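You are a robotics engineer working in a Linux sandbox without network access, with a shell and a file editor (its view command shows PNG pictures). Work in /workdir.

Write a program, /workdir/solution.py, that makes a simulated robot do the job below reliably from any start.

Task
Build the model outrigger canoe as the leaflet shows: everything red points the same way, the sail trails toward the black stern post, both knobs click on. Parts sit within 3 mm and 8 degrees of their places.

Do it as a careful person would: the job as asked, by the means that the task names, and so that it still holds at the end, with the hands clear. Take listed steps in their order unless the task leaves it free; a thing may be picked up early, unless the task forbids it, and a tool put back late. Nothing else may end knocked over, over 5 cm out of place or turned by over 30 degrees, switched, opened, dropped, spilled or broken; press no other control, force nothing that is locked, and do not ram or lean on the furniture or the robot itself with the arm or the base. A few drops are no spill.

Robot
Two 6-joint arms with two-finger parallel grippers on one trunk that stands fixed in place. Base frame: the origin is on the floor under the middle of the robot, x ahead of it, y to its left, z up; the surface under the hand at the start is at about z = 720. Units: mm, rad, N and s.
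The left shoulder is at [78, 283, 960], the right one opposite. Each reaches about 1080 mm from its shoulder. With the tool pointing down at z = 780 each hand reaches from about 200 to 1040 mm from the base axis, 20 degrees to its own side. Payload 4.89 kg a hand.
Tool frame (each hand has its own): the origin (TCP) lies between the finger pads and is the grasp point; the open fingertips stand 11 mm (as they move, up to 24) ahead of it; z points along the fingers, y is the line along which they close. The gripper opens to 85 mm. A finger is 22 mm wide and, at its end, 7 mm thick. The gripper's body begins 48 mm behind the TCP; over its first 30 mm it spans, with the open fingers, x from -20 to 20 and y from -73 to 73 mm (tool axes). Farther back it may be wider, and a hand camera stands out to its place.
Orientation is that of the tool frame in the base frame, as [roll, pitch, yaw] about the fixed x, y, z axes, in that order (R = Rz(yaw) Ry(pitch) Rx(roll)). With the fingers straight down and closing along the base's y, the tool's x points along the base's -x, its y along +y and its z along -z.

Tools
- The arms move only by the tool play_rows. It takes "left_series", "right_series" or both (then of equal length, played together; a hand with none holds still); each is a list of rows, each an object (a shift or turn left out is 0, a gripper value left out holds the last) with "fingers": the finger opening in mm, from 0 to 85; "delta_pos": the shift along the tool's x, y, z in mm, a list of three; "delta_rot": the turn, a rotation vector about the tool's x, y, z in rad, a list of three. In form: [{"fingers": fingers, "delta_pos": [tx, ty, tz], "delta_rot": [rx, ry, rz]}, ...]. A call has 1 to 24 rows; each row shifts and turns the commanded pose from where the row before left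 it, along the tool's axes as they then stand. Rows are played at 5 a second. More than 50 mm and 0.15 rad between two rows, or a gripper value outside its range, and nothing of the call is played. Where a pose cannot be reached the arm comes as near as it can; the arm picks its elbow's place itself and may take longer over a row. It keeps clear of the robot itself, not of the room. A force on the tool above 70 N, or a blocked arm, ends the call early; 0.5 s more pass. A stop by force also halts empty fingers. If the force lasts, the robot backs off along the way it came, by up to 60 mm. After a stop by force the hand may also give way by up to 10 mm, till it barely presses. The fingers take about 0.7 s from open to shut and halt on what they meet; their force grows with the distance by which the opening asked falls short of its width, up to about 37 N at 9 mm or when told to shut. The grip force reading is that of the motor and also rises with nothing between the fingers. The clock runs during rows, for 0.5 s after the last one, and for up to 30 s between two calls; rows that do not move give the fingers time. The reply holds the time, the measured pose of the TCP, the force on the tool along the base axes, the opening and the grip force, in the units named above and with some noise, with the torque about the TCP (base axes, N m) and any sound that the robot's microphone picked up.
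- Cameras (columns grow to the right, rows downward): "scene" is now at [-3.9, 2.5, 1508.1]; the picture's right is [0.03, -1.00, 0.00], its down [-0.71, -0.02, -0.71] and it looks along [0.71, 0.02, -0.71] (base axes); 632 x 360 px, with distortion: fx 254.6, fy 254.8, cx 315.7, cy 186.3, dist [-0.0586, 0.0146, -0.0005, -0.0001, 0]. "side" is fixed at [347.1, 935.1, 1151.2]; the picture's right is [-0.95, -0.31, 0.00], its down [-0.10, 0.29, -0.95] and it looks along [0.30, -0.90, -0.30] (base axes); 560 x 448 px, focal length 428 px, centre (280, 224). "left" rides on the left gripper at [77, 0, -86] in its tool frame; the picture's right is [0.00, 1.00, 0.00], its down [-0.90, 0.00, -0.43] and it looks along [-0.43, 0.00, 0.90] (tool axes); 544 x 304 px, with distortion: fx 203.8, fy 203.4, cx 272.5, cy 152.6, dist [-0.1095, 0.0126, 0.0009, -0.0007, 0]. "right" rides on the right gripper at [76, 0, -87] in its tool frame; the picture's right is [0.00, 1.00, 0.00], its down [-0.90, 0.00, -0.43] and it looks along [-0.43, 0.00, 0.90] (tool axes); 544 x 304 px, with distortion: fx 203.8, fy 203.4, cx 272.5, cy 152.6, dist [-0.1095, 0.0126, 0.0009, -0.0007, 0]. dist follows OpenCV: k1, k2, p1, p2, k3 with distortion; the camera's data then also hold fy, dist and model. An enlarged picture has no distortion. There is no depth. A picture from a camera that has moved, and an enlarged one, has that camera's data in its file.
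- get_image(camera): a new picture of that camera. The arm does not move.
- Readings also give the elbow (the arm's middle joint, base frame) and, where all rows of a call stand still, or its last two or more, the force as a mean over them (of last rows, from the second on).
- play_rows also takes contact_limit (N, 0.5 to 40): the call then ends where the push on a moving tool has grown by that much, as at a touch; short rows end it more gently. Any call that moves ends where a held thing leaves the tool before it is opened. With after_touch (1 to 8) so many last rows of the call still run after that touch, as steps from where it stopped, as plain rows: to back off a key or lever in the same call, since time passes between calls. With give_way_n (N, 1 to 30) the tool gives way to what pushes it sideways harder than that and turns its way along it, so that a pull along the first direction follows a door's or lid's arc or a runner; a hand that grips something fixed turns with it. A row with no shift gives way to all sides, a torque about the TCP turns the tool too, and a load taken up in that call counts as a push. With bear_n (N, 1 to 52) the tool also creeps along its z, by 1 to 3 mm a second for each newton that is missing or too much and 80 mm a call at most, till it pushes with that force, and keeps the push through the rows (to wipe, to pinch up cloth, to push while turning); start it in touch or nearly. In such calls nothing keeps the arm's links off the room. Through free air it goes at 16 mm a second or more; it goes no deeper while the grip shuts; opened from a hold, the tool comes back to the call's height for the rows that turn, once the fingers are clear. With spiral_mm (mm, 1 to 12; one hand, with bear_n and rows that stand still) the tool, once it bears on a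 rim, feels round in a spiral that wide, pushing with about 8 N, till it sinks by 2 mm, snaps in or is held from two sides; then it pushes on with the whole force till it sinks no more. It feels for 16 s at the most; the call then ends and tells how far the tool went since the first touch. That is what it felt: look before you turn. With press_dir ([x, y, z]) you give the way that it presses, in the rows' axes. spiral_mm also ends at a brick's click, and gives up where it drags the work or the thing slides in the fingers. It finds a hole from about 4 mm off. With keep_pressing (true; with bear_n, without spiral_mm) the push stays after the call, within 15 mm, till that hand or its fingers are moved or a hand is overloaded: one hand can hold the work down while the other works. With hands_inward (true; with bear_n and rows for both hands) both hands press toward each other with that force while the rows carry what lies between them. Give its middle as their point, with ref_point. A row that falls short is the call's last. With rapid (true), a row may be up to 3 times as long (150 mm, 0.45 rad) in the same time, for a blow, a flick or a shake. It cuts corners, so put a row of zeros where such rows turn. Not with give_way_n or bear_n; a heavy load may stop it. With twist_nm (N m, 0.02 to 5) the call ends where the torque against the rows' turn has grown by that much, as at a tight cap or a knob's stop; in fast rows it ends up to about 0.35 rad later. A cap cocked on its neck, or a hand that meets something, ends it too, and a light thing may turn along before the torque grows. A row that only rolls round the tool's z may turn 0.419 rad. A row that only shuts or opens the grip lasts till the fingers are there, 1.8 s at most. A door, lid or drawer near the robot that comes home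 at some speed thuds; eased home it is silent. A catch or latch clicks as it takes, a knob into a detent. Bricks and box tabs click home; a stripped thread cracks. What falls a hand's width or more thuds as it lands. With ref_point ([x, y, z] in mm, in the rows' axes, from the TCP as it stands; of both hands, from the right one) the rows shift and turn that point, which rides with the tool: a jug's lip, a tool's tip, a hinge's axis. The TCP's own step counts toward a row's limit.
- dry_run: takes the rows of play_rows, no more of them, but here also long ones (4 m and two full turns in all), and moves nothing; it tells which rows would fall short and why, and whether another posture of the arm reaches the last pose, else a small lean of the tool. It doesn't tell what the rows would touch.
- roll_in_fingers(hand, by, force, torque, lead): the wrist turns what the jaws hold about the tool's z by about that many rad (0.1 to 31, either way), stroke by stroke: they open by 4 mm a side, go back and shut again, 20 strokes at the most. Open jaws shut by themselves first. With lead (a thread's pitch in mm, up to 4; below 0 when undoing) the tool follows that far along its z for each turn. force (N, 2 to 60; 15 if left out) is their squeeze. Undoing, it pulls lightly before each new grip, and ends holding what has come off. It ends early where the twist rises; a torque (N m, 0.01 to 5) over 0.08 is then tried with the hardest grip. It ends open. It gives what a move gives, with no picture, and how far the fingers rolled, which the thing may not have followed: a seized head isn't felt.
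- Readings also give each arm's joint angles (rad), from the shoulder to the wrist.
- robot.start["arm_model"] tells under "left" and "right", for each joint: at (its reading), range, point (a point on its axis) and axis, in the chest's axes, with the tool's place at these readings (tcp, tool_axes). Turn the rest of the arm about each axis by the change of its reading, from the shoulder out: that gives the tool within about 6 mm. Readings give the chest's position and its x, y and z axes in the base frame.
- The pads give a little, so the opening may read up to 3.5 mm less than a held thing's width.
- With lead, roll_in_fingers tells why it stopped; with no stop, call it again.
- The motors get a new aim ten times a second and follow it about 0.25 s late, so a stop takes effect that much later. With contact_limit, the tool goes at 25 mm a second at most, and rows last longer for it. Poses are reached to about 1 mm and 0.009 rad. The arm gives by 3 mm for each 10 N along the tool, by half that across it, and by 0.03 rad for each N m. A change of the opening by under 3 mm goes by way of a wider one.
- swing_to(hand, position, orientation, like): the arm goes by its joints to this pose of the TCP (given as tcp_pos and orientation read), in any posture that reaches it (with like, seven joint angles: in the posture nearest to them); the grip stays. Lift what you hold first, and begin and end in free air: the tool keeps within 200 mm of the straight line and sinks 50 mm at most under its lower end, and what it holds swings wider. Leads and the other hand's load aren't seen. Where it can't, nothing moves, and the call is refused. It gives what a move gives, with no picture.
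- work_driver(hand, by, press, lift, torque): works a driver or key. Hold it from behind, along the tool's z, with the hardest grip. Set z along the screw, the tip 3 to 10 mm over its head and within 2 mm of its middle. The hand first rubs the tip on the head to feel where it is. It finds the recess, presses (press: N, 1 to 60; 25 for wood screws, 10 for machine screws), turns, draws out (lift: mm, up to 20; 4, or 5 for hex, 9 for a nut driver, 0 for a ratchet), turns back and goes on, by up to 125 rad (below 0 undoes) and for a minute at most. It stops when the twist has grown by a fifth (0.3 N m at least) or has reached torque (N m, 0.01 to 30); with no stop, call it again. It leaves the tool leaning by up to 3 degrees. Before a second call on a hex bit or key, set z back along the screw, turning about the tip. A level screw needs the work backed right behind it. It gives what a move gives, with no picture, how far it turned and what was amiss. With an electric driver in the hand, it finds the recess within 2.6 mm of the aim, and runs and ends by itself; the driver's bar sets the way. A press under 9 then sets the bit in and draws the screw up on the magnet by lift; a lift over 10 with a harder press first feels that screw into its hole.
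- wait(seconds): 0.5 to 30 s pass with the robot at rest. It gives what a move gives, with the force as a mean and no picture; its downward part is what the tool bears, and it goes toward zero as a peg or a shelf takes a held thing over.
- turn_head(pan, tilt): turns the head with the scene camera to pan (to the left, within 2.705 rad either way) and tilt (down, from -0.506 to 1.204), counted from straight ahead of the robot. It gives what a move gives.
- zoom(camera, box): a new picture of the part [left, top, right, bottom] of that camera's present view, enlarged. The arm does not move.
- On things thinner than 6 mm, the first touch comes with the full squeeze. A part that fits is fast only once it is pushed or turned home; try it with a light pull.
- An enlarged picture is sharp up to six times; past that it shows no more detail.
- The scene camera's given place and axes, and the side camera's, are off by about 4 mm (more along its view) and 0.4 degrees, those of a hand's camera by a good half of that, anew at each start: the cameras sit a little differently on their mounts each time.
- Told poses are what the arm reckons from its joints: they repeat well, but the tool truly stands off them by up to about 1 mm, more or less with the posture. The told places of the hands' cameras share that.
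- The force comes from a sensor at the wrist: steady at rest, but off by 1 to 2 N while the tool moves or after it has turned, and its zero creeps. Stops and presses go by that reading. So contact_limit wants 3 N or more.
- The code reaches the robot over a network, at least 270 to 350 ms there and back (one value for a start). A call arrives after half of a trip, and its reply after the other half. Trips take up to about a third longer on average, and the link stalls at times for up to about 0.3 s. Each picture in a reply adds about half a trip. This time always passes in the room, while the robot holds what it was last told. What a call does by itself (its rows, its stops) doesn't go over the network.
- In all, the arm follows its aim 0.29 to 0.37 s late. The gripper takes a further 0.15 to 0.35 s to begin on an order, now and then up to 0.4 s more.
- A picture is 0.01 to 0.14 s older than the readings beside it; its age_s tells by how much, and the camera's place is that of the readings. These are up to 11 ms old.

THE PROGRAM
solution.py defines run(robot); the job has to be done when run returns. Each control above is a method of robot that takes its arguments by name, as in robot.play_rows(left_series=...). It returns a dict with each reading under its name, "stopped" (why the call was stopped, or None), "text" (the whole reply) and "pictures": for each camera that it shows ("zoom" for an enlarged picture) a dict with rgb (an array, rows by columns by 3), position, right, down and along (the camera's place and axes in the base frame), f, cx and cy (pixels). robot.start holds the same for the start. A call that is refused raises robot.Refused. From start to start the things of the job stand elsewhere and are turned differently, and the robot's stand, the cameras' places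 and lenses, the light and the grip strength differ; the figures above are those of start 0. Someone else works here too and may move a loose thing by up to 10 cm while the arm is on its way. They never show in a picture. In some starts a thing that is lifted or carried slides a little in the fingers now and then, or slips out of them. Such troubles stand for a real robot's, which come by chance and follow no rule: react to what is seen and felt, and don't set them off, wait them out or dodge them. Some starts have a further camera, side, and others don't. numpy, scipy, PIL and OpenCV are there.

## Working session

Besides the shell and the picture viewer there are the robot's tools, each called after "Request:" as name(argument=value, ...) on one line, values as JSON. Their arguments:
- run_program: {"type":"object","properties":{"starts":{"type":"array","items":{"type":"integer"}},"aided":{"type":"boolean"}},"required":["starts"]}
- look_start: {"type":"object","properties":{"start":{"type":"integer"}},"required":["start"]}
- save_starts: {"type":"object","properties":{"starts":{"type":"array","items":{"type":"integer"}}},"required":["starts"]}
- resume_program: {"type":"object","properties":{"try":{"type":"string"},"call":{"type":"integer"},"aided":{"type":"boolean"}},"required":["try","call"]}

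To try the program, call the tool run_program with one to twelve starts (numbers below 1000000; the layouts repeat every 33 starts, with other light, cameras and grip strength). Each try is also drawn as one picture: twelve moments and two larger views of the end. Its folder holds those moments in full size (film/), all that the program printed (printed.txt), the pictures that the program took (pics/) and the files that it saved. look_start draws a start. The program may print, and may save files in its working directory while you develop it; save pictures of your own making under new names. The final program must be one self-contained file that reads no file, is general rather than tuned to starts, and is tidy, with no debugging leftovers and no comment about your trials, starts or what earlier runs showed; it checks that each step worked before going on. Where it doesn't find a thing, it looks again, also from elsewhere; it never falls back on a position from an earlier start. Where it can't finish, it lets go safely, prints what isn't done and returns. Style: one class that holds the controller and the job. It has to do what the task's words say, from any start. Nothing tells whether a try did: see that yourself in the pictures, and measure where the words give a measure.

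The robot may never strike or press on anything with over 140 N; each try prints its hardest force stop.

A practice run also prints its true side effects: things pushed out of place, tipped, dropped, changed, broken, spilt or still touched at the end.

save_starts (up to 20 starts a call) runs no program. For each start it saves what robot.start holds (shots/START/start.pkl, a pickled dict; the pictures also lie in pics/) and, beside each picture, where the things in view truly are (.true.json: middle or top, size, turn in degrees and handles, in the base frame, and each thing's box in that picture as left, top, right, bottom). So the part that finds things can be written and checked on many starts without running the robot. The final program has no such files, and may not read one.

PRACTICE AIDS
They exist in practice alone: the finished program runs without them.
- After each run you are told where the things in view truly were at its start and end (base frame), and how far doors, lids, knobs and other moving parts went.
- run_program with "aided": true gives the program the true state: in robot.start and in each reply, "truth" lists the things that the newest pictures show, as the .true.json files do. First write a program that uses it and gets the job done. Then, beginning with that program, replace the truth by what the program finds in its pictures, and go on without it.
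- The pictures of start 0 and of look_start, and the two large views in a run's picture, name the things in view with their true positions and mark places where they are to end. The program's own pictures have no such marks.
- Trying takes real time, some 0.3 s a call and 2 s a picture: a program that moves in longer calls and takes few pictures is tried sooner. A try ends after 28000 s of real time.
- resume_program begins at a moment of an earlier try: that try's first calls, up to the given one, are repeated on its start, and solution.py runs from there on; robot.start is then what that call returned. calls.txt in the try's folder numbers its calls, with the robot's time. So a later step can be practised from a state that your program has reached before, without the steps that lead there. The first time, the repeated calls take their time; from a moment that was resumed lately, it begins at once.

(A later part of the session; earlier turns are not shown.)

```bash
cd /workdir && cat src/20_vision.py
```

```text
    # ------------------------------------------------------------ pictures

    @staticmethod
    def make_view(picture, pose, blinds=()):
        """A picture as lightness, yellowness and redness, with its camera and what hides it."""
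        level = cv2.GaussianBlur(picture["rgb"].astype(np.float32), (0, 0), 0.7) / 255
        red, green, blue = cv2.split(np.log((level + 0.06) / (1.2 - level)))
        tint = cv2.merge([(red + green + blue) / 3, (red + green) / 2 - blue, red - green])
        return SimpleNamespace(level=level, tint=tint, pose=pose, f=picture["f"], votes=None, known=None,
                               centre=np.array([picture["cx"], picture["cy"]]) - 0.5,
                               size=np.array(tint.shape[1::-1]), blinds=list(blinds))

    @staticmethod
    def project(view, points):
        local = (points - view.pose[:3, 3]) @ view.pose[:3, :3]
        return local[..., :2] / np.maximum(local[..., 2:], 1) * view.f + view.centre

    @staticmethod
    def rays(view, pixels):
        local = np.c_[(pixels - view.centre) / view.f, np.ones(len(pixels))]
        return unit(local @ view.pose[:3, :3].T)

    def on_level(self, view, pixels, height):
        eye, rays = view.pose[:3, 3], self.rays(view, np.atleast_2d(pixels))
        return eye + rays * (height - eye[2]) / np.minimum(rays[:, 2:], -0.01)

    def trace(self, view, pixels, bodies):
        """Distance, colour and normal of what these pixels should show of (shape, pose) bodies."""
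        rays = self.rays(view, pixels)
        depth, colour = np.full(len(rays), 1e5), np.full(len(rays), TABLE)
        normal = np.tile(Z, (len(rays), 1))
        for shape, pose in bodies:
            eye, local = apply(inv(pose), view.pose[:3, 3]), rays @ pose[:3, :3]
            for piece in shape:
                drawn = self.project(view, apply(pose, piece.points))
                near = np.flatnonzero(((pixels > drawn.min(0)) & (pixels < drawn.max(0))).all(1))
                if not len(near):
                    continue
                slope = local[near] @ piece.planes[:, :3].T + 1e-12
                reach = -(piece.planes[:, :3] @ eye + piece.planes[:, 3] + 0.005) / slope
                entries = np.where(slope < 0, reach, 0)
                entry = entries.max(1)
                hit = (entry < np.where(slope > 0, reach, 1e9).min(1)) & (entry < depth[near])
                depth[near[hit]], colour[near[hit]] = entry[hit], piece.colour
                normal[near[hit]] = piece.planes[entries[hit].argmax(1), :3] @ pose[:3, :3].T
        return depth, colour, normal

    def outline(self, view, shape, pose, others):
        """Points along the shape's edges that this view should show, with the colours beside."""
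        eye = np.r_[apply(inv(pose), view.pose[:3, 3]), 1]
        edges = []
        for piece in shape:
            first, second = (piece.planes @ eye > 0)[piece.faces].T
            edges.append(piece.edges[(first != second) | (first & piece.sharp)])
        edges = apply(pose, np.concatenate(edges))
        along = np.diff(self.project(view, edges), axis=1)[:, 0]
        lengths = np.minimum(norm(along, axis=1), 1500) + 1e-6
        ends = np.cumsum(lengths)
        ticks = np.arange(0.5, ends[-1], np.clip(ends[-1] / 300, 1, 3))
        edge = np.searchsorted(ends, ticks)
        share = ((ends[edge] - ticks) / lengths[edge])[:, None]
        points = edges[edge, 0] * share + edges[edge, 1] * (1 - share)
        pixels = self.project(view, points)
        keep = np.flatnonzero(((pixels > 4) & (pixels < view.size - 5)).all(1))
        keep = keep[::len(keep) // 900 + 1]
        points, pixels, across = points[keep], pixels[keep], unit(along[edge[keep]][:, ::-1] * (1, -1))
        probes = np.concatenate([pixels, pixels - across, pixels + across])
        depth, colour, normal = (np.split(found, 3) for found in self.trace(
            view, probes, [(shape, pose), *others, *view.blinds]))
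        crease = ((normal[1] * normal[2]).sum(1) < 0.6) | (abs(depth[1] - depth[2]) > 8)
        keep = ((depth[0] > norm(points - view.pose[:3, 3], axis=1) - 0.4)
                & ((colour[1] != colour[2]) | crease) & (colour[1] != UNSEEN) & (colour[2] != UNSEEN))
        return points[keep], pixels[keep], across[keep], colour[1][keep], colour[2][keep]

    def edge_evidence(self, view, shape, pose, others, pivot, reach):
        """For each edge point: how it moves with the pose, and where across it edges are seen.

        The offsets run from -reach to reach pixels, in half pixels.
        """
        points, pixels, across, before, after = self.outline(view, shape, pose, others)
        if not len(points):
            return None
        offsets = np.arange(-2 * reach - 6, 2 * reach + 7) / 2
        line = pixels[:, None] + offsets[:, None] * across[:, None]
        sideways = 1.2 * across[:, None, ::-1] * (1, -1)

        def sample(image, shift):
            return cv2.remap(image, (line + shift).astype(np.float32), None, cv2.INTER_LINEAR,
                             borderMode=cv2.BORDER_REPLICATE)

        strips = [sample(view.level, shift) for shift in (-sideways, 0, sideways)]
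        level = sum(strips) / 3
        slope = norm(ndimage.gaussian_filter1d(level, 1.2, axis=1, order=1), axis=2) * 2
        skew = norm(strips[2] - strips[0], axis=2) / 2.4
        left, mid, right = slope[:, 5:-7], slope[:, 6:-6], slope[:, 7:-5]
        strength = np.tanh(slope / (0.012 + 0.03 * level.mean(2))) * slope ** 2 / (
            slope ** 2 + 2 * skew ** 2 + 1e-9)
        tint = sample(view.tint, 0)
        expected = (TINT[after] - TINT[before]) * (0.3, 1, 1)
        step = (tint[:, 10:-2] - tint[:, 2:-10]) * (0.3, 1, 1)
        agreement = np.einsum("nkc,nc->nk", step, expected) / (
            (expected ** 2).sum(1, keepdims=True) + 0.1)
        peaks = ((mid >= left) & (mid > right)) * strength[:, 6:-6] * np.clip(0.5 + 1.5 * agreement, 0, 1)
        places = offsets[6:-6] + np.clip((right - left) / (2 * mid - left - right + 1e-9), -1, 1) / 4
        arms = points - pivot[:3, 3]
        motions = [*pivot[:3, :3].T, *(np.cross(axis, arms) for axis in pivot[:3, :3].T)]
        lever = np.stack([((self.project(view, points + 1e-3 * motion) - pixels) * across).sum(1) * 1e3
                          for motion in motions], 1)
        return lever, peaks, places, np.where(before == after, 0.5, 1.0)

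    def best_shift(self, lever, peaks, spread):
        """The change of pose, within about twice the spread, that lays most points on edges."""
        rows = np.arange(0, len(peaks), len(peaks) // 350 + 1)
        lever, peaks = lever[rows] * spread, peaks[rows]
        middle, index = peaks.shape[1] // 2, np.arange(len(rows))
        width = 2 * np.sqrt((lever ** 2).sum(1).mean())
        leaders, scale = np.zeros((1, 6)), 1.2
        while scale == 1.2 or scale * width > 1.2:
            blur = max(scale * width / 7, 1.5)
            field = ndimage.gaussian_filter1d(
                ndimage.maximum_filter1d(peaks, 2 * int(blur) + 1, axis=1), blur / 1.5, axis=1)
            field[:, [0, -1]] = 0
            tries = leaders[self.random.integers(len(leaders), size=2500)]
            tries = np.r_[leaders, tries + scale * self.random.normal(size=tries.shape)]
            cells = np.clip(np.rint(2 * tries @ lever.T).astype(int) + middle, 0, 2 * middle)
            merit = field[index, cells].mean(1) - 0.004 * (tries ** 2).sum(1)
            leaders, scale = tries[np.argsort(-merit)[:12]], scale * 0.35
        return leaders[0] * spread

    def fit(self, views, shape, pose, spread, others=(), pivot=None):
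        """Moves the pose until the shape's edges lie on those in the views.

        spread holds the pose's uncertainty along and about the pivot's axes. The result gives
        the pose, the share of the edge points that were found and how many were looked for.
        """
        spread = np.array(spread, float)
        pivot = frame(apply(pose, middle_of(shape))) if pivot is None else pivot
        radius = norm(apply(pose, corners_of(shape)) - pivot[:3, 3], axis=1).mean()
        scale = max(view.f / norm(view.pose[:3, 3] - apply(pose, middle_of(shape))) for view in views)
        play = 2.5 * scale * np.hypot(spread[:3].max(), spread[3:].max() * radius)
        change, found = np.zeros(6), SimpleNamespace(pose=pose, support=0.0, count=0)
        for share in (1, 0.25, 0) if play > 16 else (1, 0):
            reach = int(np.clip(play * share, 4, 110))
            evidence = [self.edge_evidence(view, shape, found.pose, others, pivot @ frame(change[:3]), reach)
                        for view in views]
            if not any(evidence):
                return SimpleNamespace(pose=pose, support=0.0, count=0)
            lever, peaks, places, worth = map(np.concatenate, zip(*filter(None, evidence)))
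            step = self.best_shift(lever, peaks, spread * share) if share else np.zeros(6)
            index = np.arange(len(lever))
            for slack in (1.6, 1.2, 1.0, 1.0):
                nearness = peaks * np.exp(-0.5 * ((places - (lever @ step)[:, None]) / slack) ** 2)
                nearest = nearness.argmax(1)
                trust = nearness[index, nearest] * worth * min(1, 15 / len(lever)) / (0.07 + (0.22 * scale) ** 2)
                step = np.linalg.solve(lever.T * trust @ lever + np.diag(spread ** -2),
                                       lever.T * trust @ places[index, nearest] - change / spread ** 2)
            change += step
            found = SimpleNamespace(pose=pivot @ frame(change[:3], change[3:]) @ inv(pivot) @ pose,
                                    support=nearness.max(1).sum() / worth.sum(), count=len(lever))
        return found
```

```bash
cd /workdir && cat src/21_find.py
```

```text
    @staticmethod
    def told_pose(picture):
        return axes_frame(picture["position"], np.array(picture["down"]), np.array(picture["along"]))

    def look(self, camera, points, margin=1.15, detail=2.8):
        """An enlarged view from this camera that takes in these points, at up to detail pixels a mm."""
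        lens = self.lenses[camera]
        pose = self.tool(camera) @ self.mount[camera] if camera in SIDE else self.told_pose(lens) @ self.trim
        local = apply(inv(pose), points)
        flat = np.clip(local[:, :2] / np.maximum(local[:, 2:], 10), (-1.2, -0.8), (1.2, 0.8))
        (k1, k2), square = lens.get("dist", (0, 0))[:2], (flat ** 2).sum(1, keepdims=True)
        pixels = flat * (1 + k1 * square + k2 * square ** 2) * lens["f"] + (lens["cx"], lens["cy"])
        size = np.array(lens["rgb"].shape[1::-1])
        share = max(*np.ptp(pixels, axis=0) / size * margin, lens["f"] / norm(local.mean(0)) / detail)
        half = size / 2 * np.clip(share, 1 / 6, 0.85)
        middle = np.clip((pixels.min(0) + pixels.max(0)) / 2, half, size - half)
        reply = self.robot.zoom(camera=camera, box=np.r_[middle - half, middle + half].round(1).tolist())
        view = self.make_view(reply["pictures"]["zoom"], pose)
        for hand in SIDE:
            if hand == camera or norm(self.tool(hand)[:3, 3] - pose[:3, 3]) < 300:
                view.blinds.append((finger_shape(self.opening(hand)), self.tool(hand)))
        return view

    def calibrate(self, hand):
        """Finds how the hand's camera truly sits, from its view of the fingers."""
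        self.travel(hand, axes_frame((470, 220 * SIDE[hand], self.table + 270), Y, np.array([-0.2, 0, -1])))
        for width in (80, 60, 70):
            self.set_fingers(hand, width)
            fingers, tool = finger_shape(self.opening(hand)), self.tool(hand)
            view = self.look(hand, apply(tool, corners_of(fingers[:2])), 1.05, 6)
            view.blinds = []
            found = self.fit([view], fingers[:2], tool, [2.5] * 3 + [0.003] * 3, [(fingers[2:], tool)], view.pose)
            if found.support > 0.6:
                self.mount[hand] = inv(found.pose) @ view.pose
                return
        raise RuntimeError(f"the {hand} camera does not show the fingers")

    # ------------------------------------------------------------ finding things

    def votes(self, view):
        """How much each pixel looks pale, red, brown and dark, against the table around it."""
        if view.votes is None:
            distance = norm(self.on_level(view, view.size / 2, self.table)[0] - view.pose[:3, 3])
            shrink = np.clip(distance / view.f / 4, 0.03, 0.6)
            small = cv2.resize(view.tint, None, fx=shrink, fy=shrink, interpolation=cv2.INTER_AREA)
            light = small[small[..., 0] >= np.percentile(small[..., 0], 80) - 1.5]
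            usual = np.r_[np.median(light[:, 0]), np.percentile(light[:, 1:], 35, axis=0)]
            plain = (abs(small - usual)[..., 1:] < (0.45, 0.25)).all(2) & (small[..., 0] > usual[0] - 1.1)
            nearest = ndimage.distance_transform_edt(~plain, return_distances=False, return_indices=True)
            gain = np.array([40, 120, 120], np.float32)
            ground = np.clip(small[tuple(nearest)] * gain + 128, 0, 255).astype(np.uint8)
            ground = cv2.medianBlur(np.pad(ground, ((12, 12), (12, 12), (0, 0)), "symmetric"), 25)[12:-12, 12:-12]
            ground = cv2.resize((ground - np.float32(127.5)) / gain, tuple(view.size))
            ground[..., 0] = np.maximum(ground[..., 0], usual[0] - 0.3)
            light, yellow, red = cv2.split(cv2.GaussianBlur(view.tint - ground, (0, 0), 0.8))

            def ramp(value, low, high):
                return np.clip((value - low) / (high - low), 0, 1)

            ruddy, scarlet = ramp(red - 0.3 * yellow, 0.12, 0.22), ramp(red - 0.4 * yellow, 0.62, 0.85)
            pale = ramp(yellow, 0.09, 0.22) * (1 - ruddy)
            view.votes = cv2.merge([pale, scarlet, ruddy - scarlet, ramp(-light, 0.6, 1.2) * (1 - ruddy - pale)])
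        return view.votes

    def cover(self, view, shape, pose):
        """Pixels spread over a shape as this view shows it, their depths and colours, and its area."""
        drawn = self.project(view, apply(pose, corners_of(shape)))
        pixels = np.stack(np.meshgrid(*np.linspace(drawn.min(0), drawn.max(0), 40).T), 2).reshape(-1, 2)
        depth, colour, _ = self.trace(view, pixels, [(shape, pose)])
        own = colour != TABLE
        area = np.prod(np.ptp(drawn, axis=0) / 39 / view.f) * (depth[own] ** 2).sum()
        return pixels[own], depth[own], colour[own], area

    def propose(self, view, shape, pose, turns, place, known=False):
        """Turns and slides a shape over a place, to where the colours suit it; (merit, pose), best first."""
        votes = self.votes(view)
        if view.known is not known:
            view.known = known
            view.merits = 1.2 * votes + 0.6 * votes[..., :3].sum(2, keepdims=True) + 0.3 * votes[..., 3:] - 0.8
            view.merits[known] = view.merits[[0, -1]] = view.merits[:, [0, -1]] = -0.05
        pixels, depth, colour, area = self.cover(view, shape, pose)
        few = self.random.permutation(len(pixels))[:int(700 / np.sqrt(len(turns) + 8))]
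        points = view.pose[:3, 3] + self.rays(view, pixels[few]) * depth[few, None]
        pivot, layers = frame(apply(pose, middle_of(shape))), np.minimum(colour[few], DARK) - 1
        target, results = self.project(view, place), [(0.0, pose)]
        for turn in turns if len(few) else ():
            change = pivot @ frame(turn=Z * turn) @ inv(pivot)
            turned = apply(change, points)
            drawn = self.project(view, turned)
            columns, rows = (np.clip(along + (aim + 0.5 - along[:, None]), 0, size - 1).astype(int)
                             for along, aim, size in zip(drawn.T, target, view.size))
            merits = view.merits[rows, columns, layers].mean(1)
            anchor = turned[merits.argmax()]
            shift = self.on_level(view, target, anchor[2])[0] - anchor
            results.append((merits.max() * area, frame(shift) @ change @ pose))
        return sorted(results, key=lambda result: -result[0])

    def check(self, view, shape, pose, spread, others, pivot=None):
        """Fits a shape, and adds how much of it is in sight and how well edges and colours agree."""
        found = self.fit([view], shape, pose, spread, others, pivot)
        found.seen, found.belief = 0.0, 0.0
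        pixels, depth, colour, _ = self.cover(view, shape, found.pose)
        shown = (((pixels > 0) & (pixels < view.size - 1)).all(1)
                 & (self.trace(view, pixels, [*others, *view.blinds])[0] > depth - 1))
        if found.count and shown.any():
            column, row = np.rint(pixels[shown]).astype(int).T
            votes, colour = self.votes(view)[row, column], colour[shown]
            agreement = min(1.0, 0.3 + 1.4 * votes[np.arange(len(votes)), np.minimum(colour, DARK) - 1].mean())
            if (colour == RED).sum() > 3:
                agreement *= min(1.0, 0.5 + 1.5 * votes[colour == RED, 1:3].sum(1).mean())
            agreement *= max(0.5, 1 - 4 * (votes[:, 1] * (colour == PALE)).mean())
            found.seen, found.belief = shown.mean(), found.support * agreement
        return found

    def check_lying(self, view, kind, pose, others):
        """Checks a part on its support; the float also end for end."""
        middle = frame(apply(pose, middle_of(kind.shape)))
        fits = [self.check(view, kind.shape, middle @ spin @ inv(middle) @ pose, (2.5, 2.5, 0.3, 0.008, 0.008, 0.05), others)
                for spin in spins(2 if kind.name == "float" else 1)]
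        return max(fits, key=lambda found: found.belief)

    def is_vacant(self, kind, pose):
        """Whether nothing known stands where this part would."""
        balls = part_balls(kind.name)
        cores = apply(pose, np.r_[balls[:, :3], [middle_of(kind.shape)]])[:, None]
        inside = gap_to_bodies(cores, [2], self.bodies(), np.ones(len(cores))) < 0
        return inside.mean() < 0.35 and not inside[-1]

    def ground_under(self, point):
        """The height of the table, stand or block under a point."""
        for name, slab in (("hull", HULL[1]), ("block", BLOCK[0])):
            if name in self.fixtures:
                local = apply(inv(self.fixtures[name]), point)[:2]
                if (local > slab.low[:2]).all() and (local < slab.high[:2]).all():
                    return self.table + slab.high[2]
        return self.table

    def blobs(self, view, mask, least):
        """The thickest places of the patches in a mask that cover over least mm2, largest first."""
        count, labels, stats, _ = cv2.connectedComponentsWithStats(mask.astype(np.uint8))
        thickness = cv2.distanceTransform(np.pad(mask, 1).astype(np.uint8), cv2.DIST_L2, 3)[1:-1, 1:-1]
        cores = np.reshape(ndimage.maximum_position(thickness, labels, range(count)), (-1, 2))[1:, ::-1]
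        places = self.on_level(view, cores, self.table + 12)
        areas = stats[1:, 4] * (norm(places - view.pose[:3, 3], axis=1) / view.f) ** 2
        return [places[i] for i in np.argsort(-areas) if areas[i] > least]

    def explained(self, view):
        """The pixels that show a known thing or lie outside the work area."""
        rows, columns = np.mgrid[1:view.size[1]:3, 1:view.size[0]:3]
        pixels = np.c_[columns.ravel(), rows.ravel()].astype(float)
        colour = self.trace(view, pixels, self.bodies() + self.keep_out() + view.blinds)[1]
        spots = apply(inv(self.fixtures["hull"]), self.on_level(view, pixels, self.table))[:, :2]
        outside = ((spots < WORK_AREA[0]) | (spots > WORK_AREA[1])).any(1)
        mask = (outside | (colour != TABLE)).reshape(rows.shape).astype(np.uint8)
        bare = (~outside & (colour == DARK)).reshape(rows.shape).astype(np.uint8)
        return [cv2.resize(layer, tuple(view.size)) for layer in (mask - bare, mask)]

    def discover(self, view, names):
        """Adds parts of these kinds for the coloured patches that nothing known accounts for."""
        votes, tried, masks = self.votes(view), [], None
        scale = view.f / norm(self.on_level(view, view.size / 2, self.table)[0] - view.pose[:3, 3])
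        brush = np.ones((2 * int(1.5 * scale) + 3,) * 2, np.uint8)
        coloured, dark = (cv2.morphologyEx((layer > 0.5).astype(np.uint8), cv2.MORPH_OPEN, brush[1:-1, 1:-1]) > 0
                          for layer in (votes[..., :3].sum(2), votes[..., 3] * ("stern post" in names)))
        for _ in range(14):
            masks = masks or [cv2.dilate(mask, brush) > 0 for mask in self.explained(view)]
            places = [place for place in self.blobs(view, (coloured & ~masks[0]) | (dark & ~masks[1]), 50)
                      if all(norm(place - other) > 8 for other in tried)]
            if not places:
                return
            tried.append(places[0])
            part = self.identify(view, names, places[0], masks[0] | (dark & masks[1]))
            if part:
                self.loose.append(part)
                masks = None

    def identify(self, view, names, place, known):
        """The part of one of these kinds that lies at a place, if any fits."""
        ground, guesses = frame((*place[:2], self.ground_under(place))), []
        for kind in (KINDS[name] for name in names):
            count = 24 + int(np.ptp(corners_of(kind.shape), axis=0).max() / 6)
            for number, rest in enumerate(kind.rests):
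                turns = np.arange(1 if len(kind.same) > 2 and abs(rest[2, 2]) > 0.9 else count) * 2 * np.pi / count
                likely = 1 if number < kind.usual else 0.8
                for _, pose in self.propose(view, kind.shape, ground @ rest, turns, place, known)[:min(len(turns), 3)]:
                    merit, pose = self.propose(view, kind.shape, pose, np.array([-2, 0, 2]) / count, place, known)[0]
                    guesses.append((merit * likely, kind, pose))
        guesses.sort(key=lambda guess: -guess[0])
        best, part, tried = 0, None, []
        for merit, kind, pose in guesses:
            if merit > max(0.6 * guesses[0][0], 40) and tried.count(kind.name) < 3:
                tried.append(kind.name)
                found = self.check_lying(view, kind, pose, self.bodies())
                if found.belief > max(0.45, best / merit) and found.seen > 0.6 and self.is_vacant(kind, found.pose):
                    best = found.belief * merit
                    part = SimpleNamespace(kind=kind, pose=found.pose, belief=found.belief * found.seen)
        return part

    def missing(self):
        """The kinds of which fewer parts are known for sure than the kit has."""
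        sure = [part for part in self.loose if part.belief > SURE]
        known = [part.kind.name for part in (*sure, *self.built.values(), self.held) if part]
        return [name for name, kind in KINDS.items() if known.count(name) < kind.count]

    def forget(self, part):
        self.loose = [other for other in self.loose if other is not part]

    def observe(self, view):
        """Brings what is known about the things in this view up to date."""
        for name, pose in list(self.fixtures.items()):
            if name != "hull":
                found = self.fit([view], FIXTURES[name], pose, (3, 3, 0.1, 1e-3, 1e-3, 0.01), self.bodies(name))
                if found.support > 0.5 and found.count > 120:
                    self.fixtures[name] = found.pose
        doubtful = []
        for part in sorted(self.loose, key=lambda part: part.belief):
            found = self.check_lying(view, part.kind, part.pose, self.bodies(part))
            if found.seen > 0.45 and found.belief > 0.36:
                part.pose, part.belief = found.pose, max(part.belief, found.belief * found.seen)
                if found.seen > 0.75 and part.belief < SURE + 0.05:
                    self.forget(part)
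                    doubtful.append(part)
            elif found.seen > 0.45 and found.belief < 0.27:
                self.forget(part)
        for name, place in IN_BLOCK:
            if "block" in self.fixtures and name in self.missing():
                found = self.check_lying(view, KINDS[name], self.fixtures["block"] @ place, self.bodies())
                if found.seen > 0.6 and found.belief > 0.36 and self.is_vacant(KINDS[name], frame(Z * 6) @ found.pose):
                    self.loose.append(SimpleNamespace(kind=KINDS[name], pose=found.pose, belief=found.belief + 0.1))
        built = [part.kind.name for part in self.built.values()]
        alike = [name for name in ("float", "boom", "seat", "strut", "knob", "prow board")
                 if built.count(name) < KINDS[name].count]
        self.discover(view, sorted({*alike, *self.missing()}))
        self.loose += [part for part in doubtful if self.is_vacant(part.kind, frame(Z * 3) @ part.pose)]

    def find_fixture(self, view, name, shape, places, turns):
        """Looks for a large thing over these places; tells whether it was found."""
        guesses = []
        for place in places:
            pose = frame((*place[:2], self.table)) @ frame(-middle_of(shape) * (1, 1, 0))
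            for _, pose in self.propose(view, shape, pose, turns, place)[:3]:
                for _ in range(2):
                    merit, pose = self.propose(view, shape, pose, (-0.06, 0, 0.06), place)[0]
                guesses.append((merit, pose))
        fits = [self.check(view, shape, pose, (7, 7, 0.1, 1e-3, 1e-3, 0.06), self.bodies(name))
                for _, pose in sorted(guesses, key=lambda guess: -guess[0])[:3]]
        best = max(fits, key=lambda found: found.belief * found.seen, default=None)
        if best is None or best.belief < 0.35:
            return False
        self.move_fixture(name, best.pose)
        return True

    def sweep_fixture(self, view, name, spots):
        """Looks for a large thing by its edges alone, around these spots beside the hull."""
        fits = [self.fit([view], FIXTURES[name], self.fixtures["hull"] @ frame((x, y, 0)),
                         (14, 14, 0.1, 1e-3, 1e-3, 0.04), self.bodies(name)) for x, y in spots]
        self.fixtures[name] = max(fits, key=lambda found: found.support).pose

    def move_fixture(self, name, pose):
        if name == "hull":
            for part in self.built.values():
                part.pose = pose @ inv(self.fixtures[name]) @ part.pose
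        self.fixtures[name] = pose

    def overview(self):
        """Finds the hull, the parts block, the leaflet and the rack with the head's camera."""
        for hand in SIDE:
            self.park(hand)
        all_round = np.arange(36) * np.pi / 18
        for pan in (0.0, 0.3, -0.3):
            self.state = self.robot.turn_head(pan=pan, tilt=0.8)
            self.lenses["scene"] = self.robot.get_image(camera="scene")["pictures"]["scene"]
            field = [(600, 600, self.table), (600, -650, self.table), (1100, 0, self.table + 250)]
            view = self.look("scene", apply(frame(turn=Z * pan), field), 1.0)
            votes = self.votes(view)
            brush = np.ones((7, 7), np.uint8)
            brown, dark = ([place for place in self.blobs(
                view, cv2.morphologyEx((layer > 0.5).astype(np.uint8), cv2.MORPH_OPEN, brush), 1500)
                if 400 < place[0] < 1200] for layer in (votes[..., 1] + votes[..., 2], votes[..., 1:].sum(2)))
            if self.find_fixture(view, "hull", HULL, brown[:4], all_round):
                break
        else:
            raise RuntimeError("the hull is not to be seen")
        hull = self.fixtures["hull"]
        upright = [solid(piece.colour, apply(place, piece.points)) for name, place in IN_BLOCK[:3]
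                   if name in self.missing() for piece in SHAPES[name]]
        beside = [place for place in dark if norm(place - hull[:3, 3]) > 180]
        self.find_fixture(view, "block", BLOCK + upright, beside[:5] + [apply(hull, (-320, -40, 0))], all_round)
        off_bow = [place for place in beside if apply(inv(hull), place)[0] > 0][:3]
        if not self.find_fixture(view, "rack", RACK, off_bow, turn_of(hull)[2] + np.linspace(-0.3, 0.3, 5)):
            self.sweep_fixture(view, "rack", product((465, 515, 565), (-95, -45, 5)))
        self.sweep_fixture(view, "leaflet", product((-50, 0, 50), (90, 135, 180)))

    def look_round(self):
        self.overview()
        self.survey()

    def survey(self):
        """Looks the whole table over with the head's camera."""
        for ys, x in product(((-130, 400), (-400, -60)), (-280, 30, 340)):
            corners = list(product((x - 260, x + 260), ys, [0]))
            self.observe(self.look("scene", apply(self.fixtures["hull"], corners), 1.0))

    def peer(self, point, distance, without=None, earlier=()):
        """Brings a hand's camera to a clear view of a point, unlike the earlier views; tells which hand."""
        ways = [(0, 0), *product((0.25, 0.5, 0.75, 1.0), np.arange(12) * np.pi / 6)]
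        slants = np.array([slant for slant, _ in ways])
        outward = np.array([(np.sin(s) * np.cos(a), np.sin(s) * np.sin(a), np.cos(s)) for s, a in ways])
        steps = np.arange(30, distance, 8)
        open_view = gap_to_bodies(point + outward[:, None] * steps[:, None], np.ones(len(steps)),
                                  self.bodies(without), np.full(len(ways), float(ROOMY)))
        cameras = np.array([axes_frame(point + way * distance * far, Y, -way) @ spin @ frame(turn=X * -0.12)
                            for way in outward for far in (1, 1.4) for spin in spins(12)])
        alike = sum(outward @ unit(view.pose[:3, 3] - point) > 0.8 for view in earlier)
        demerits = (np.repeat(4 * slants + 0.5 * (ROOMY - open_view) + 10 * alike, 24)
                    + np.tile(np.repeat((0, 2), 12), len(ways)))
        choices = []
        for hand in SIDE:
            tools = cameras @ inv(self.mount[hand])
            joints, good = joints_for(hand, tools)
            good[good] = self.room(hand, joints[good], self.load_balls(hand)) >= ROOMY
            effort = 0.6 * norm((joints - self.joints(hand)) * JOINT_COST, axis=1)
            effort += norm(point - arm_root(hand)) / 50 + self.random.uniform(0, 0.5, len(tools))
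            choices += [(demerits[i] + effort[i], hand, tools[i]) for i in np.flatnonzero(good)]
        if not choices:
            raise RuntimeError("no camera can be brought to look there")
        _, hand, tool = min(choices, key=lambda choice: choice[0])
        self.park(OTHER[hand])
        self.travel(hand, tool)
        return hand

    def inspect(self, point, radius):
        """Takes a close look at the table around a point."""
        hand = self.peer(point, 110 + radius)
        self.observe(self.look(hand, [point + radius * spin[:3, 0] for spin in spins(12)], 1.0))

    def measure_hull(self):
        """Measures the hull from close by, and corrects the head's camera and its findings by that."""
        for _ in range(3):
            rough = self.fixtures["hull"]
            hand = self.peer(apply(rough, (0, -45, DECK)), 230)
            view = self.look(hand, apply(rough, corners_of(HULL)), 1.05)
            found = self.check(view, HULL, rough, (8, 8, 0.1, 1e-4, 1e-4, 0.02), self.bodies("hull"))
            if found.belief > 0.4:
                break
        else:
            raise RuntimeError("the hull cannot be measured")
        change, head = found.pose @ inv(rough), self.told_pose(self.lenses["scene"])
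        self.trim = inv(head) @ change @ head @ self.trim
        self.fixtures = {name: change @ pose for name, pose in self.fixtures.items()}
        for part in self.loose:
            part.pose = change @ part.pose

    def measure_table(self, hand):
        """Finds the table's height by a light touch of the fingertips at a free spot."""
        tip = fingertip(0) - 0.7
        spots = [frame((x, y, 0)) for y in (-260, -330) for x in (0, 80, -80, 160, -160)]
        tools = np.array([axes_frame((self.fixtures["hull"] @ spot)[:3, 3] + Z * tip, Y, -Z) for spot in spots])
        gaps = gap_to_bodies(tools[:, None, :3, 3], [50], self.bodies(), np.full(len(tools), float(ROOMY)))
        tool = tools[gaps.argmax()]
        self.set_fingers(hand, 0)
        self.travel(hand, frame(Z * 60) @ tool)
        self.glide(hand, frame(Z * 12) @ tool)
        if not self.feel(hand, frame(Z * -15) @ tool, 1.0, 4):
            raise RuntimeError("the table is not where it is seen")
        rise = self.tool(hand)[2, 3] - tip - self.table
        self.table += rise
        self.fixtures = {name: frame(Z * rise) @ pose for name, pose in self.fixtures.items()}
        for part in self.loose:
            part.pose = frame(Z * rise) @ part.pose
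        self.glide(hand, frame(Z * 60) @ tool)

    def search(self, name):
        """Looks for a part with the hands' cameras, first where the head's camera cannot see."""
        spots = apply(self.fixtures["hull"], list(product(*map(range, *WORK_AREA, (30, 30)), [8])))
        eye = np.array(self.lenses["scene"]["position"])
        sight = spots[:, None] + unit(eye - spots)[:, None] * np.arange(0, 380, 8)[:, None]
        hidden = gap_to_bodies(sight, np.full(sight.shape[1], 8), self.bodies(), np.ones(len(spots))) < 0
        taken = gap_to_bodies(sight[:, :1], [7], [(LEAFLET, self.fixtures["leaflet"])], np.ones(len(spots))) < 0
        promise = np.where(hidden, 1.0, 0.03) * ~taken
        promise[[self.ground_under(spot) > self.table for spot in spots]] *= 0.2
        for part in self.loose:
            if part.belief <= SURE:
                promise[norm(spots - part.pose[:3, 3], axis=1) < 90] += 4 if part.kind.name == name else 1
        near = cdist(spots, spots) < 110
        while name in self.missing() and (near @ promise).max() > 0.25:
            best = (near @ promise * ~taken).argmax()
            promise[near[best]] = 0
            try:
                self.inspect(spots[best], 130)
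            except RuntimeError as trouble:
                print(f"while looking for the {name}: {trouble}")
```

```bash
cd /workdir && cat src/30_job.py
```

```text
    # ------------------------------------------------------------ planning

    def place_of(self, number):
        return self.fixtures["hull"] @ frame(STEPS[number][1])

    def awkwardness(self, hand, part, poses, grips, widths, rise):
        """How awkward each grip is on the part at each of these poses, and the tool's pose for it.

        The hand must also be free to come and go along its fingers, and to rise with the part.
        """
        same = part.kind.same
        tools = np.array(poses)[:, None, None] @ (same @ grips[:, None])
        flat, openings = tools.reshape(-1, 4, 4), np.tile(np.repeat(widths, len(same)), len(poses))
        tilt = np.arccos(np.clip(-flat[:, 2, 2], -1, 1))
        gaps, strain = np.where(tilt < QUARTER + 0.05, ROOMY, -1.0), np.zeros(len(flat))
        bodies = self.bodies(part) + self.keep_out()
        for (back, up), width in product(((0, 0), (BACK_OFF, 0), (0, rise), (BACK_OFF / 2, 0), (0, rise / 2)),
                                         set(widths)):
            live = np.flatnonzero((gaps > 0) & (openings == width))
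            joints, good = joints_for(hand, frame(Z * up) @ flat[live] @ frame(-Z * back))
            gaps[live[~good]], live, joints = -1, live[good], joints[good]
            if len(live):
                margins = np.minimum(joints - JOINT_LOW, JOINT_HIGH - joints)
                strain[live] = np.maximum(strain[live], np.exp(-margins / 0.15).sum(1)
                                          + 0.03 * norm(joints - self.joints(hand), axis=1))
                centres, radii = self.arm_balls(hand, joints, hand_balls(opening_for(width)))
                low = (centres[..., 2] - radii).min(1) < self.table - 0.1
                gaps[live] = gap_to_bodies(centres, radii, bodies, np.where(low, -ROOMY, gaps[live]))
        costs = np.where(gaps > 0, tilt + tilt ** 2 + 3 * strain + 4 * np.exp(-abs(gaps) / 4), np.inf)
        costs = costs.reshape(tools.shape[:3])
        return costs.min(2), np.take_along_axis(tools, costs.argmin(2)[..., None, None, None], 2)[:, :, 0]

    def stages(self, part):
        """Poses in which a part could be set down on a free spot in front of the stand."""
        kind, balls = part.kind, part_balls(part.kind.name)
        poses = np.array([self.fixtures["hull"] @ frame((x, -270, 0)) @ turn @ rest
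                          for x in (0, -110, 110) for rest in kind.rests[:kind.usual]
                          for turn in spins(1 if len(kind.same) > 2 and abs(rest[2, 2]) > 0.9 else 8)])
        gaps = gap_to_bodies(carried(poses, balls), balls[:, 3] + 20, self.bodies(part), np.ones(len(poses)))
        return poses[gaps >= min(gaps.max(), 0)]

    def placing_costs(self, hand, part, number):
        grips = grips_of(part.kind.name)
        return 2 * grips.demerits + self.awkwardness(hand, part, [self.place_of(number)], grips.poses, grips.widths,
                                                     part.kind.depth + HOVER)[0][0]

    def best_stage(self, hand, part, number, poses, widths, costs):
        """Where, and with which of these grips, to set a part down so that it can be built in from there."""
        stages, grips = self.stages(part), grips_of(part.kind.name)
        onward = np.full(len(stages), 60.0)
        for taker in SIDE:
            put = self.placing_costs(taker, part, number)
            best = np.argsort(put)[:40]
            take = self.awkwardness(taker, part, stages, grips.poses[best], grips.widths[best], LIFT)[0]
            onward = np.minimum(onward, (take + put[best]).min(1))
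        total, tools = self.awkwardness(hand, part, stages, poses, widths, LIFT)
        total += costs + onward[:, None]
        stage, index = np.unravel_index(total.argmin(), total.shape)
        return SimpleNamespace(cost=total.min(), index=index, pose=stages[stage], tool=tools[stage, index])

    def best_meeting(self, hand, part, number, poses, widths, costs):
        """Where, and with which of these grips, to offer a part to the other hand, and how that takes it."""
        taker, grips = OTHER[hand], grips_of(part.kind.name)
        put = np.where(grips.plain, 0, 1) + self.placing_costs(taker, part, number)
        takes = np.argsort(put)[:40]
        middle = apply(self.fixtures["hull"], (0, -270, 110 + np.ptp(corners_of(part.kind.shape)[:, 2]) / 2))
        meetings = np.array([frame(middle * (1, 0, 1), X * roll) @ frame(turn=turn) @ frame(-middle_of(part.kind.shape))
                             for roll in (0, 0.39, 0.79, -0.39) for turn in Rotation.create_group("O").as_rotvec()])
        lone = SimpleNamespace(kind=SimpleNamespace(same=np.eye(4)[None]))
        give, offers = self.awkwardness(hand, lone, meetings, poses, widths, 0)
        take, reaches = self.awkwardness(taker, lone, meetings, grips.poses[takes], grips.widths[takes], 0)
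        gaps = np.zeros((len(poses), len(takes)))
        for (i, j), _ in np.ndenumerate(gaps):
            own, other = hand_balls(opening_for(widths[i])), hand_balls(opening_for(grips.widths[takes[j]]))
            gaps[i, j] = gap_to_balls(carried(poses[[i]], own), own[:, 3],
                                      apply(grips.poses[takes[j]], other[:, :3]), other[:, 3])[0]
        wrists = [SIDE[hand] * (tools[..., 1, 3] - TOOL_LENGTH * tools[..., 1, 2]) for tools in (offers, reaches)]
        total = ((give / 2 + costs)[:, :, None] + (take / 2 + put[takes])[:, None] + 12 * np.exp(-abs(gaps) / 8)
                 + np.where((gaps > 5) & (wrists[0][:, :, None] - wrists[1][:, None] > 200), 0, np.inf))
        meeting, index, j = np.unravel_index(total.argmin(), total.shape)
        return SimpleNamespace(cost=total.min(), index=index, tool=offers[meeting, index],
                               grip=grips.poses[takes[j]], width=grips.widths[takes[j]])

    def routes(self, part, number):
        """Ways to pick a part up for a step, each with what is to be done with it next.

        Only if no plain way is good is it handed over, set down, or turned by the closing fingers.
        """
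        grips, routes = grips_of(part.kind.name), []
        middle, balls = frame(apply(part.pose, middle_of(part.kind.shape))), part_balls(part.kind.name)
        off_middle = norm(grips.poses[:, :3, 3] + 15 * grips.poses[:, :3, 2] - middle_of(part.kind.shape), axis=1)
        for turn in (0, 0.2, -0.2, 0.4, -0.4):
            pose, widths = middle @ frame(turn=Z * turn) @ inv(middle) @ part.pose, grips.widths + 28 * abs(turn)
            if turn and (len(part.kind.same) > 2 or gap_to_bodies(
                    carried(pose[None], balls), balls[:, 3], self.bodies(part), np.ones(1))[0] < 0):
                continue
            takes = {hand: self.awkwardness(hand, part, [pose], grips.poses, widths, LIFT) for hand in SIDE}
            for change, planner in ((None, None), (self.hand_over, self.best_meeting), (self.set_down, self.best_stage)):
                for hand, ((costs,), (tools,)) in takes.items():
                    costs = costs + (np.where(off_middle < 20, DETOUR + 10 * abs(turn), np.inf) if turn else 0)
                    best = np.argsort(costs + grips.demerits)[:30]
                    if not np.isfinite(costs[best[0]]):
                        continue
                    if change:
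                        plan = planner(hand, part, number, grips.poses[best], grips.widths[best],
                                       (costs + grips.demerits)[best])
                        index, cost = best[plan.index], plan.cost + DETOUR
                    else:
                        costs += self.placing_costs(hand, part, number)
                        index, cost = costs.argmin(), costs.min()
                    if np.isfinite(cost):
                        routes.append(SimpleNamespace(cost=cost, part=part, hand=hand, change=change, tool=tools[index],
                                                      grip=grips.poses[index], width=grips.widths[index],
                                                      opening=opening_for(widths[index])))
                if any(route.cost < DETOUR + (12 if change else 4) for route in routes):
                    return routes
        return routes

    # ------------------------------------------------------------ handling

    def candidates(self, name):
        """The parts of a kind that are best seen, as many as are still to be built."""
        wanted = KINDS[name].count - sum(part.kind.name == name for part in self.built.values())
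        return sorted((part for part in self.loose if part.kind.name == name), key=lambda part: -part.belief)[:wanted]

    def find(self, name):
        """Makes sure that a part of this kind is known, looking ever more thoroughly."""
        for look in (self.look_round, lambda: self.search(name)):
            if not any(part.belief > SURE for part in self.candidates(name)):
                look()
        if not self.candidates(name):
            raise RuntimeError(f"no {name} is to be seen")

    def approach(self, number):
        """Brings a hand before a part for this step, and makes sure that it still lies there."""
        name = STEPS[number][0]
        for _ in range(6):
            self.find(name)
            for self.girth in (1.0, 0.85):
                routes = [route for part in self.candidates(name) for route in self.routes(part, number)]
                if routes:
                    break
            else:
                self.inspect(apply(self.candidates(name)[0].pose, middle_of(SHAPES[name])), 100)
                raise RuntimeError(f"no grip reaches the {name}")
            route = min(routes, key=lambda route: route.cost + 20 * (route.part.belief <= SURE))
            hand, before = route.hand, route.part.pose
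            self.park(OTHER[hand])
            if abs(self.opening(hand) - route.opening) > 1.5:
                self.set_fingers(hand, route.opening)
            self.travel(hand, route.tool @ frame(-Z * BACK_OFF))
            around = apply(route.tool, [40 * spin[:3, 0] + 20 * Z for spin in spins(8)])
            self.observe(self.look(hand, np.r_[apply(before, corners_of(SHAPES[name])), around]))
            if any(part is route.part for part in self.loose):
                route.tool = route.part.pose @ inv(before) @ route.tool
                if norm(turn_of(inv(before) @ route.part.pose)) < 0.3 and self.is_clear(route):
                    return route
            elif not any(norm((part.pose - before)[:3, 3]) < 130 for part in self.candidates(name)):
                self.inspect(before[:3, 3], 150)
        raise RuntimeError(f"the {name} does not stay in its place")

    def is_clear(self, route):
        balls = hand_balls(route.opening)
        tools = np.array([route.tool @ frame(-Z * back) for back in (0, BACK_OFF / 2)])
        return gap_to_bodies(carried(tools, balls), balls[:, 3], self.bodies(route.part), np.ones(2)).min() > -1

    def is_firm(self, hold):
        return -4 < self.opening(hold.hand) - hold.width < 2.5

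    def holding(self):
        if not self.is_firm(self.held):
            raise RuntimeError(f"the {self.held.kind.name} has slipped")

    def grasp(self, hand, kind, tool, grip, width):
        """Moves in along the fingers and shuts them; gives the hold if the part is between them."""
        self.glide(hand, tool @ frame(-Z * (BACK_OFF - 8)))
        if not self.feel(hand, tool, 4, 8):
            opening = self.opening(hand)
            self.set_fingers(hand, max(width - SQUEEZE, 0))
            miss = inv(tool) @ self.tool(hand)
            hold = SimpleNamespace(hand=hand, kind=kind, width=width,
                                   grip=grip @ frame(miss[:3, 3] * (1, 0, 1), turn_of(miss) * Y))
            if self.is_firm(hold):
                return hold
            self.set_fingers(hand, min(opening, 85))
        self.glide(hand, tool @ frame(-Z * BACK_OFF), 8)
        raise RuntimeError(f"the fingers did not get hold of the {kind.name}")

    def pick(self, route):
        self.held = self.grasp(route.hand, route.part.kind, route.tool, route.grip, route.width)
        self.forget(route.part)
        if self.feel(route.hand, frame(Z * 22) @ route.tool, 5, 9):
            self.release()
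            raise RuntimeError(f"the {route.part.kind.name} does not come free")
        self.glide(route.hand, frame(Z * LIFT) @ route.tool)
        self.holding()

    def held_pose(self):
        return self.tool(self.held.hand) @ inv(self.held.grip)

    def measure_grip(self, view):
        """Finds how the part sits between the fingers; it takes clear signs to believe in a slide."""
        held, tool = self.held, self.tool(self.held.hand)
        pinch = apply(tool, Z * (fingertip(held.width) - 5))
        pivot = axes_frame(pinch, tool[:3, 1], pinch - view.pose[:3, 3])
        stayed, slid = (self.fit([view], held.kind.shape, self.held_pose(), spread, self.bodies(), pivot)
                        for spread in ((0.9, 0.3, 0.3, 0.006, 0.012, 0.01), (3.5, 0.5, 1.2, 0.02, 0.12, 0.06)))
        found = slid if slid.support > stayed.support + 0.14 else stayed
        if found.support > 0.25:
            held.grip = inv(found.pose) @ tool
        return found

    def release(self):
        hand, width = self.held.hand, self.held.width
        self.set_fingers(hand, max(opening_for(width) - 2, self.opening(hand)))
        self.held = None
        self.glide(hand, self.aim[hand] @ frame(-Z * BACK_OFF), 8)

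    def set_down(self, number):
        """Lays the held part on the table, where the next grip for its step will be easiest."""
        held = self.held
        stage = self.best_stage(held.hand, held, number, held.grip[None], [held.width], 0)
        if not np.isfinite(stage.cost):
            raise RuntimeError(f"there is no room to set the {held.kind.name} down")
        self.travel(held.hand, frame(Z * LIFT) @ stage.tool)
        self.holding()
        self.glide(held.hand, frame(Z * 10) @ stage.tool)
        self.feel(held.hand, frame(Z * -1) @ stage.tool, 1.5, 4)
        self.loose.append(SimpleNamespace(kind=held.kind, pose=stage.pose, belief=1.0))
        self.release()

    def hand_over(self, number):
        """Passes the held part to the other hand, in a grip that can build it in."""
        held, taker = self.held, OTHER[self.held.hand]
        meeting = self.best_meeting(held.hand, held, number, held.grip[None], [held.width], 0)
        if not np.isfinite(meeting.cost):
            raise RuntimeError(f"the {held.kind.name} cannot be handed over")
        self.travel(held.hand, meeting.tool)
        self.set_fingers(taker, opening_for(meeting.width))
        self.travel(taker, self.held_pose() @ meeting.grip @ frame(-Z * BACK_OFF))
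        self.holding()
        self.measure_grip(self.look(taker, apply(self.held_pose(), corners_of(held.kind.shape)), 1.4))
        hold = self.grasp(taker, held.kind, self.held_pose() @ meeting.grip, meeting.grip, meeting.width)
        self.release()
        self.held = hold
        self.park(held.hand)

    def view_joint(self, hand, number, pose):
        """A view of a step's place and of its part, which is at this pose."""
        corners, place = corners_of(SHAPES[STEPS[number][0]]), self.place_of(number)
        near = self.tool(hand)[:3, 3]
        points = near + np.clip(np.r_[apply(pose, corners), apply(place, corners)] - near, -95, 95)
        return self.look(hand, np.r_[points, apply(place, [45 * spin[:3, 0] for spin in spins(8)])], 1.2)

    def measure_place(self, view, number):
        """Where this view shows a step's place to be."""
        hull = self.fixtures["hull"]
        canoe = HULL + [solid(piece.colour, apply(inv(hull) @ part.pose, piece.points))
                        for step, part in self.built.items() if step != number for piece in part.kind.shape]
        part = (SHAPES[STEPS[number][0]], self.held_pose() if self.held else self.built[number].pose)
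        stayed, moved = (self.fit([view], canoe, hull, (play, play, 0.5, 1e-4, 1e-4, 0.004 * play), [part],
                                  frame(self.place_of(number)[:3, 3])) for play in (1, 6))
        found = moved if moved.support > stayed.support + 0.08 else stayed
        self.last = found
        if found.support < 0.3:
            raise RuntimeError("the canoe is not where it was")
        self.move_fixture("hull", axes_frame((*found.pose[:2, 3], self.table), found.pose[:3, 1], Z))
        return found.pose @ frame(STEPS[number][1])

    @staticmethod
    def is_home(view, pose, place):
        """Whether a part is at its place, allowing for how poorly a view tells distance."""
        miss, ray = (pose - place)[:3, 3], unit((place - view.pose)[:3, 3])
        return norm(np.cross(miss, ray)) < 1.9 and abs(miss @ ray) < 5 and norm(turn_of(inv(place) @ pose)) < 0.09

    @staticmethod
    def next_try(home, misses):
        """The sideways shift from home that is likeliest to go in, given where it did not."""
        offsets = np.array(list(product(np.arange(-4.5, 4.6, 0.3), np.arange(-3, 3.1, 0.3))))
        chance = np.exp(-norm(offsets / (0.8, 0.5), axis=1))
        shifts = offsets @ axes_frame((0, 0, 0), home[:3, 1], -Z)[:3, :2].T
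        for miss in misses:
            chance[norm((home[:3, 3] + shifts - miss)[:, :2], axis=1) < 1] *= 0.05
        return shifts[((cdist(shifts, shifts) < 0.85) @ chance).argmax()]

    def peck(self, number):
        """Lowers the held part, lifting and shifting it a little each time that it meets a rim."""
        held, hand, kind, misses = self.held, self.held.hand, self.held.kind, []
        while len(misses) < 14:
            self.holding()
            view = self.view_joint(hand, number, self.held_pose())
            place = self.measure_place(view, number)
            self.measure_grip(view)
            self.trace_peck(place)
            rise = (self.held_pose() - place)[2, 3]
            if misses:
                if any(self.is_home(view, self.held_pose(), frame(Z * proud) @ place)
                       for proud in (0, 3 * (kind.name == "knob"))):
                    return
                if kind.name not in ("float", "boom", "seat") and -6 < rise - kind.depth < 10:
                    ray = (self.held_pose() - view.pose)[:3, 3]
                    on_rim = frame(0.7 * ray / ray[2] * (kind.depth - 0.7 - rise)) @ self.held_pose()
                    held.grip = inv(on_rim) @ self.tool(hand)
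                if self.feel(hand, frame(Z * (4 + max(kind.depth - rise, 0))) @ self.aim[hand], 3, 7):
                    self.loose.append(SimpleNamespace(kind=kind, pose=self.held_pose(), belief=1.0))
                    self.release()
                    raise RuntimeError(f"the {kind.name} is jammed")
            home = place @ held.grip
            home = frame(self.next_try(home, misses)) @ home
            self.glide(hand, frame(Z * (kind.depth + 3.5)) @ home, 5)
            if not self.feel(hand, frame(Z * -11) @ home, 2, 12):
                self.glide(hand, frame(Z * (self.tool(hand) - home)[2, 3]) @ home)
            misses.append(self.tool(hand)[:3, 3])
        raise RuntimeError(f"the {kind.name} does not go home")

    def click_on(self, hand, number):
        """Presses on a knob with shut fingers until it snaps."""
        top = apply(self.place_of(number), Z * 17)
        tool = axes_frame(top + Z * fingertip(0), self.aim[hand][:3, 1], -Z)
        self.set_fingers(hand, 0)
        self.glide(hand, frame(Z * 8) @ tool)
        for force in (25, 40):
            if "snap" not in self.heard:
                self.feel(hand, frame(Z * -0.7 * force) @ tool, 2, force)
        self.glide(hand, frame(Z * 30) @ tool)
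        self.set_fingers(hand, 30)

    def insert(self, number):
        held, hand, kind = self.held, self.held.hand, self.held.kind
        costs, tools = self.awkwardness(hand, held, [self.place_of(number)], held.grip[None], [held.width],
                                        kind.depth + HOVER)
        turn = inv(self.place_of(number)) @ tools[0, 0] @ inv(held.grip)
        if not np.isfinite(costs[0, 0]):
            raise RuntimeError(f"the {kind.name} cannot be put in with this grip")
        self.travel(hand, frame(Z * (kind.depth + HOVER)) @ tools[0, 0])
        self.holding()
        self.feel(hand, frame(Z * (kind.depth + 10)) @ tools[0, 0], 5, 8)
        held.grip = grip = turn @ held.grip
        self.heard = ""
        self.peck(number)
        self.built[number] = SimpleNamespace(
            kind=kind, pose=self.place_of(number) @ (SAG if kind.name == "sail" else np.eye(4)))
        self.release()
        if kind.name == "knob" and "snap" not in self.heard:
            self.click_on(hand, number)
        felt_home = norm((held.grip - grip)[:3, 3]) < 3
        self.verify(number, self.view_joint(hand, number, self.built[number].pose), 1 if felt_home else 2)

    def is_built(self, view, number):
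        """Whether this view shows the step's part in its place."""
        part, place = self.built[number], self.measure_place(view, number)
        place = place @ inv(self.place_of(number)) @ part.pose
        found = self.check(view, part.kind.shape, place, (1, 1, 1, 0.02, 0.02, 0.03), self.bodies(part), place)
        self.trace_verify(view, number, found, place)
        return found.belief > 0.3 and found.seen > 0.5 and self.is_home(view, found.pose, place)

    def verify(self, number, view, needed):
        """Checks that so many of up to three views show a part in its place; if not, it counts as loose again."""
        part, views = self.built[number], [view]
        corners = apply(part.pose, corners_of(part.kind.shape))
        while (needed := needed - self.is_built(views[-1], number)) and len(views) < 3:
            hand = self.peer(apply(part.pose, middle_of(part.kind.shape)), 130 + 0.7 * np.ptp(corners, axis=0).max(),
                             part, views)
            views.append(self.look(hand, np.r_[corners + 35, corners - 35], 1.0))
        if needed:
            del self.built[number]
            found = self.fit(views, part.kind.shape, part.pose, (4, 4, 6, 0.07, 0.07, 0.15), self.bodies(), part.pose)
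            if found.support > 0.45:
                self.loose.append(SimpleNamespace(kind=part.kind, pose=found.pose, belief=1.0))
            raise RuntimeError(f"the {part.kind.name} is not in its place")

    # ------------------------------------------------------------ the job

    def prepare(self):
        self.look_round()
        for hand in SIDE:
            self.calibrate(hand)
        self.park("left")
        self.measure_table("right")
        self.measure_hull()
        for name in self.missing():
            self.search(name)

    def build(self, number):
        for _ in range(4):
            if not self.held:
                route = self.approach(number)
                self.pick(route)
                if route.change:
                    route.change(number)
            if self.held:
                return self.insert(number)
        raise RuntimeError(f"no grip on the {STEPS[number][0]} will do")

    def free_spots(self, radius):
        """Spots on the table in front of the stand, the roomiest first."""
        spots = apply(self.fixtures["hull"], [(x, y, 0) for y in (-260, -330) for x in (0, 80, -80, 160, -160)])
        gaps = sum(gap_to_bodies(spots[:, None], [reach], self.bodies(), np.full(len(spots), float(ROOMY)))
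                   for reach in (radius, radius / 2))
        return spots[np.argsort(-gaps, kind="stable")]

    def lay_aside(self):
        """Lowers whatever is still between the fingers to a free spot, however it hangs."""
        hand, balls = self.held.hand, part_balls(self.held.kind.name)
        spot = self.free_spots(min(norm(balls[:, :3], axis=1).max() + 40, 120))[0]
        lowest = min(apply(self.held_pose(), corners_of(self.held.kind.shape))[:, 2])
        tool = frame(spot - (*self.tool(hand)[:2, 3], lowest)) @ self.tool(hand)
        self.travel(hand, frame(Z * 60) @ tool)
        self.feel(hand, frame(Z * -20) @ tool, 3, 4)
        self.release()

    def recover(self, number):
        """Frees the hands after a step went wrong, and looks where its part has got to."""
        if not self.held:
            return
        hand = self.held.hand
        if self.opening(hand) < max(self.held.width - SQUEEZE, 0) + 1.5:
            self.held = None
        self.feel(hand, frame(Z * 40) @ self.aim[hand], 5, 9)
        if self.held and self.is_firm(self.held):
            return self.set_down(number)
        if self.held:
            self.lay_aside()
        self.inspect(np.r_[self.tool(hand)[:2, 3], self.table + 20], 160)

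    def complete(self, number):
        """Does one step of the leaflet, starting afresh after a mishap."""
        troubles = []
        while number not in self.built:
            try:
                self.recover(number)
                self.build(number)
            except (RuntimeError, self.robot.Refused) as trouble:
                print(f"{STEPS[number][0]}: {trouble}")
                self.trace_trouble(trouble)
                troubles.append(str(trouble))
                if len(troubles) > 7 or troubles.count(str(trouble)) > 1:
                    raise
```

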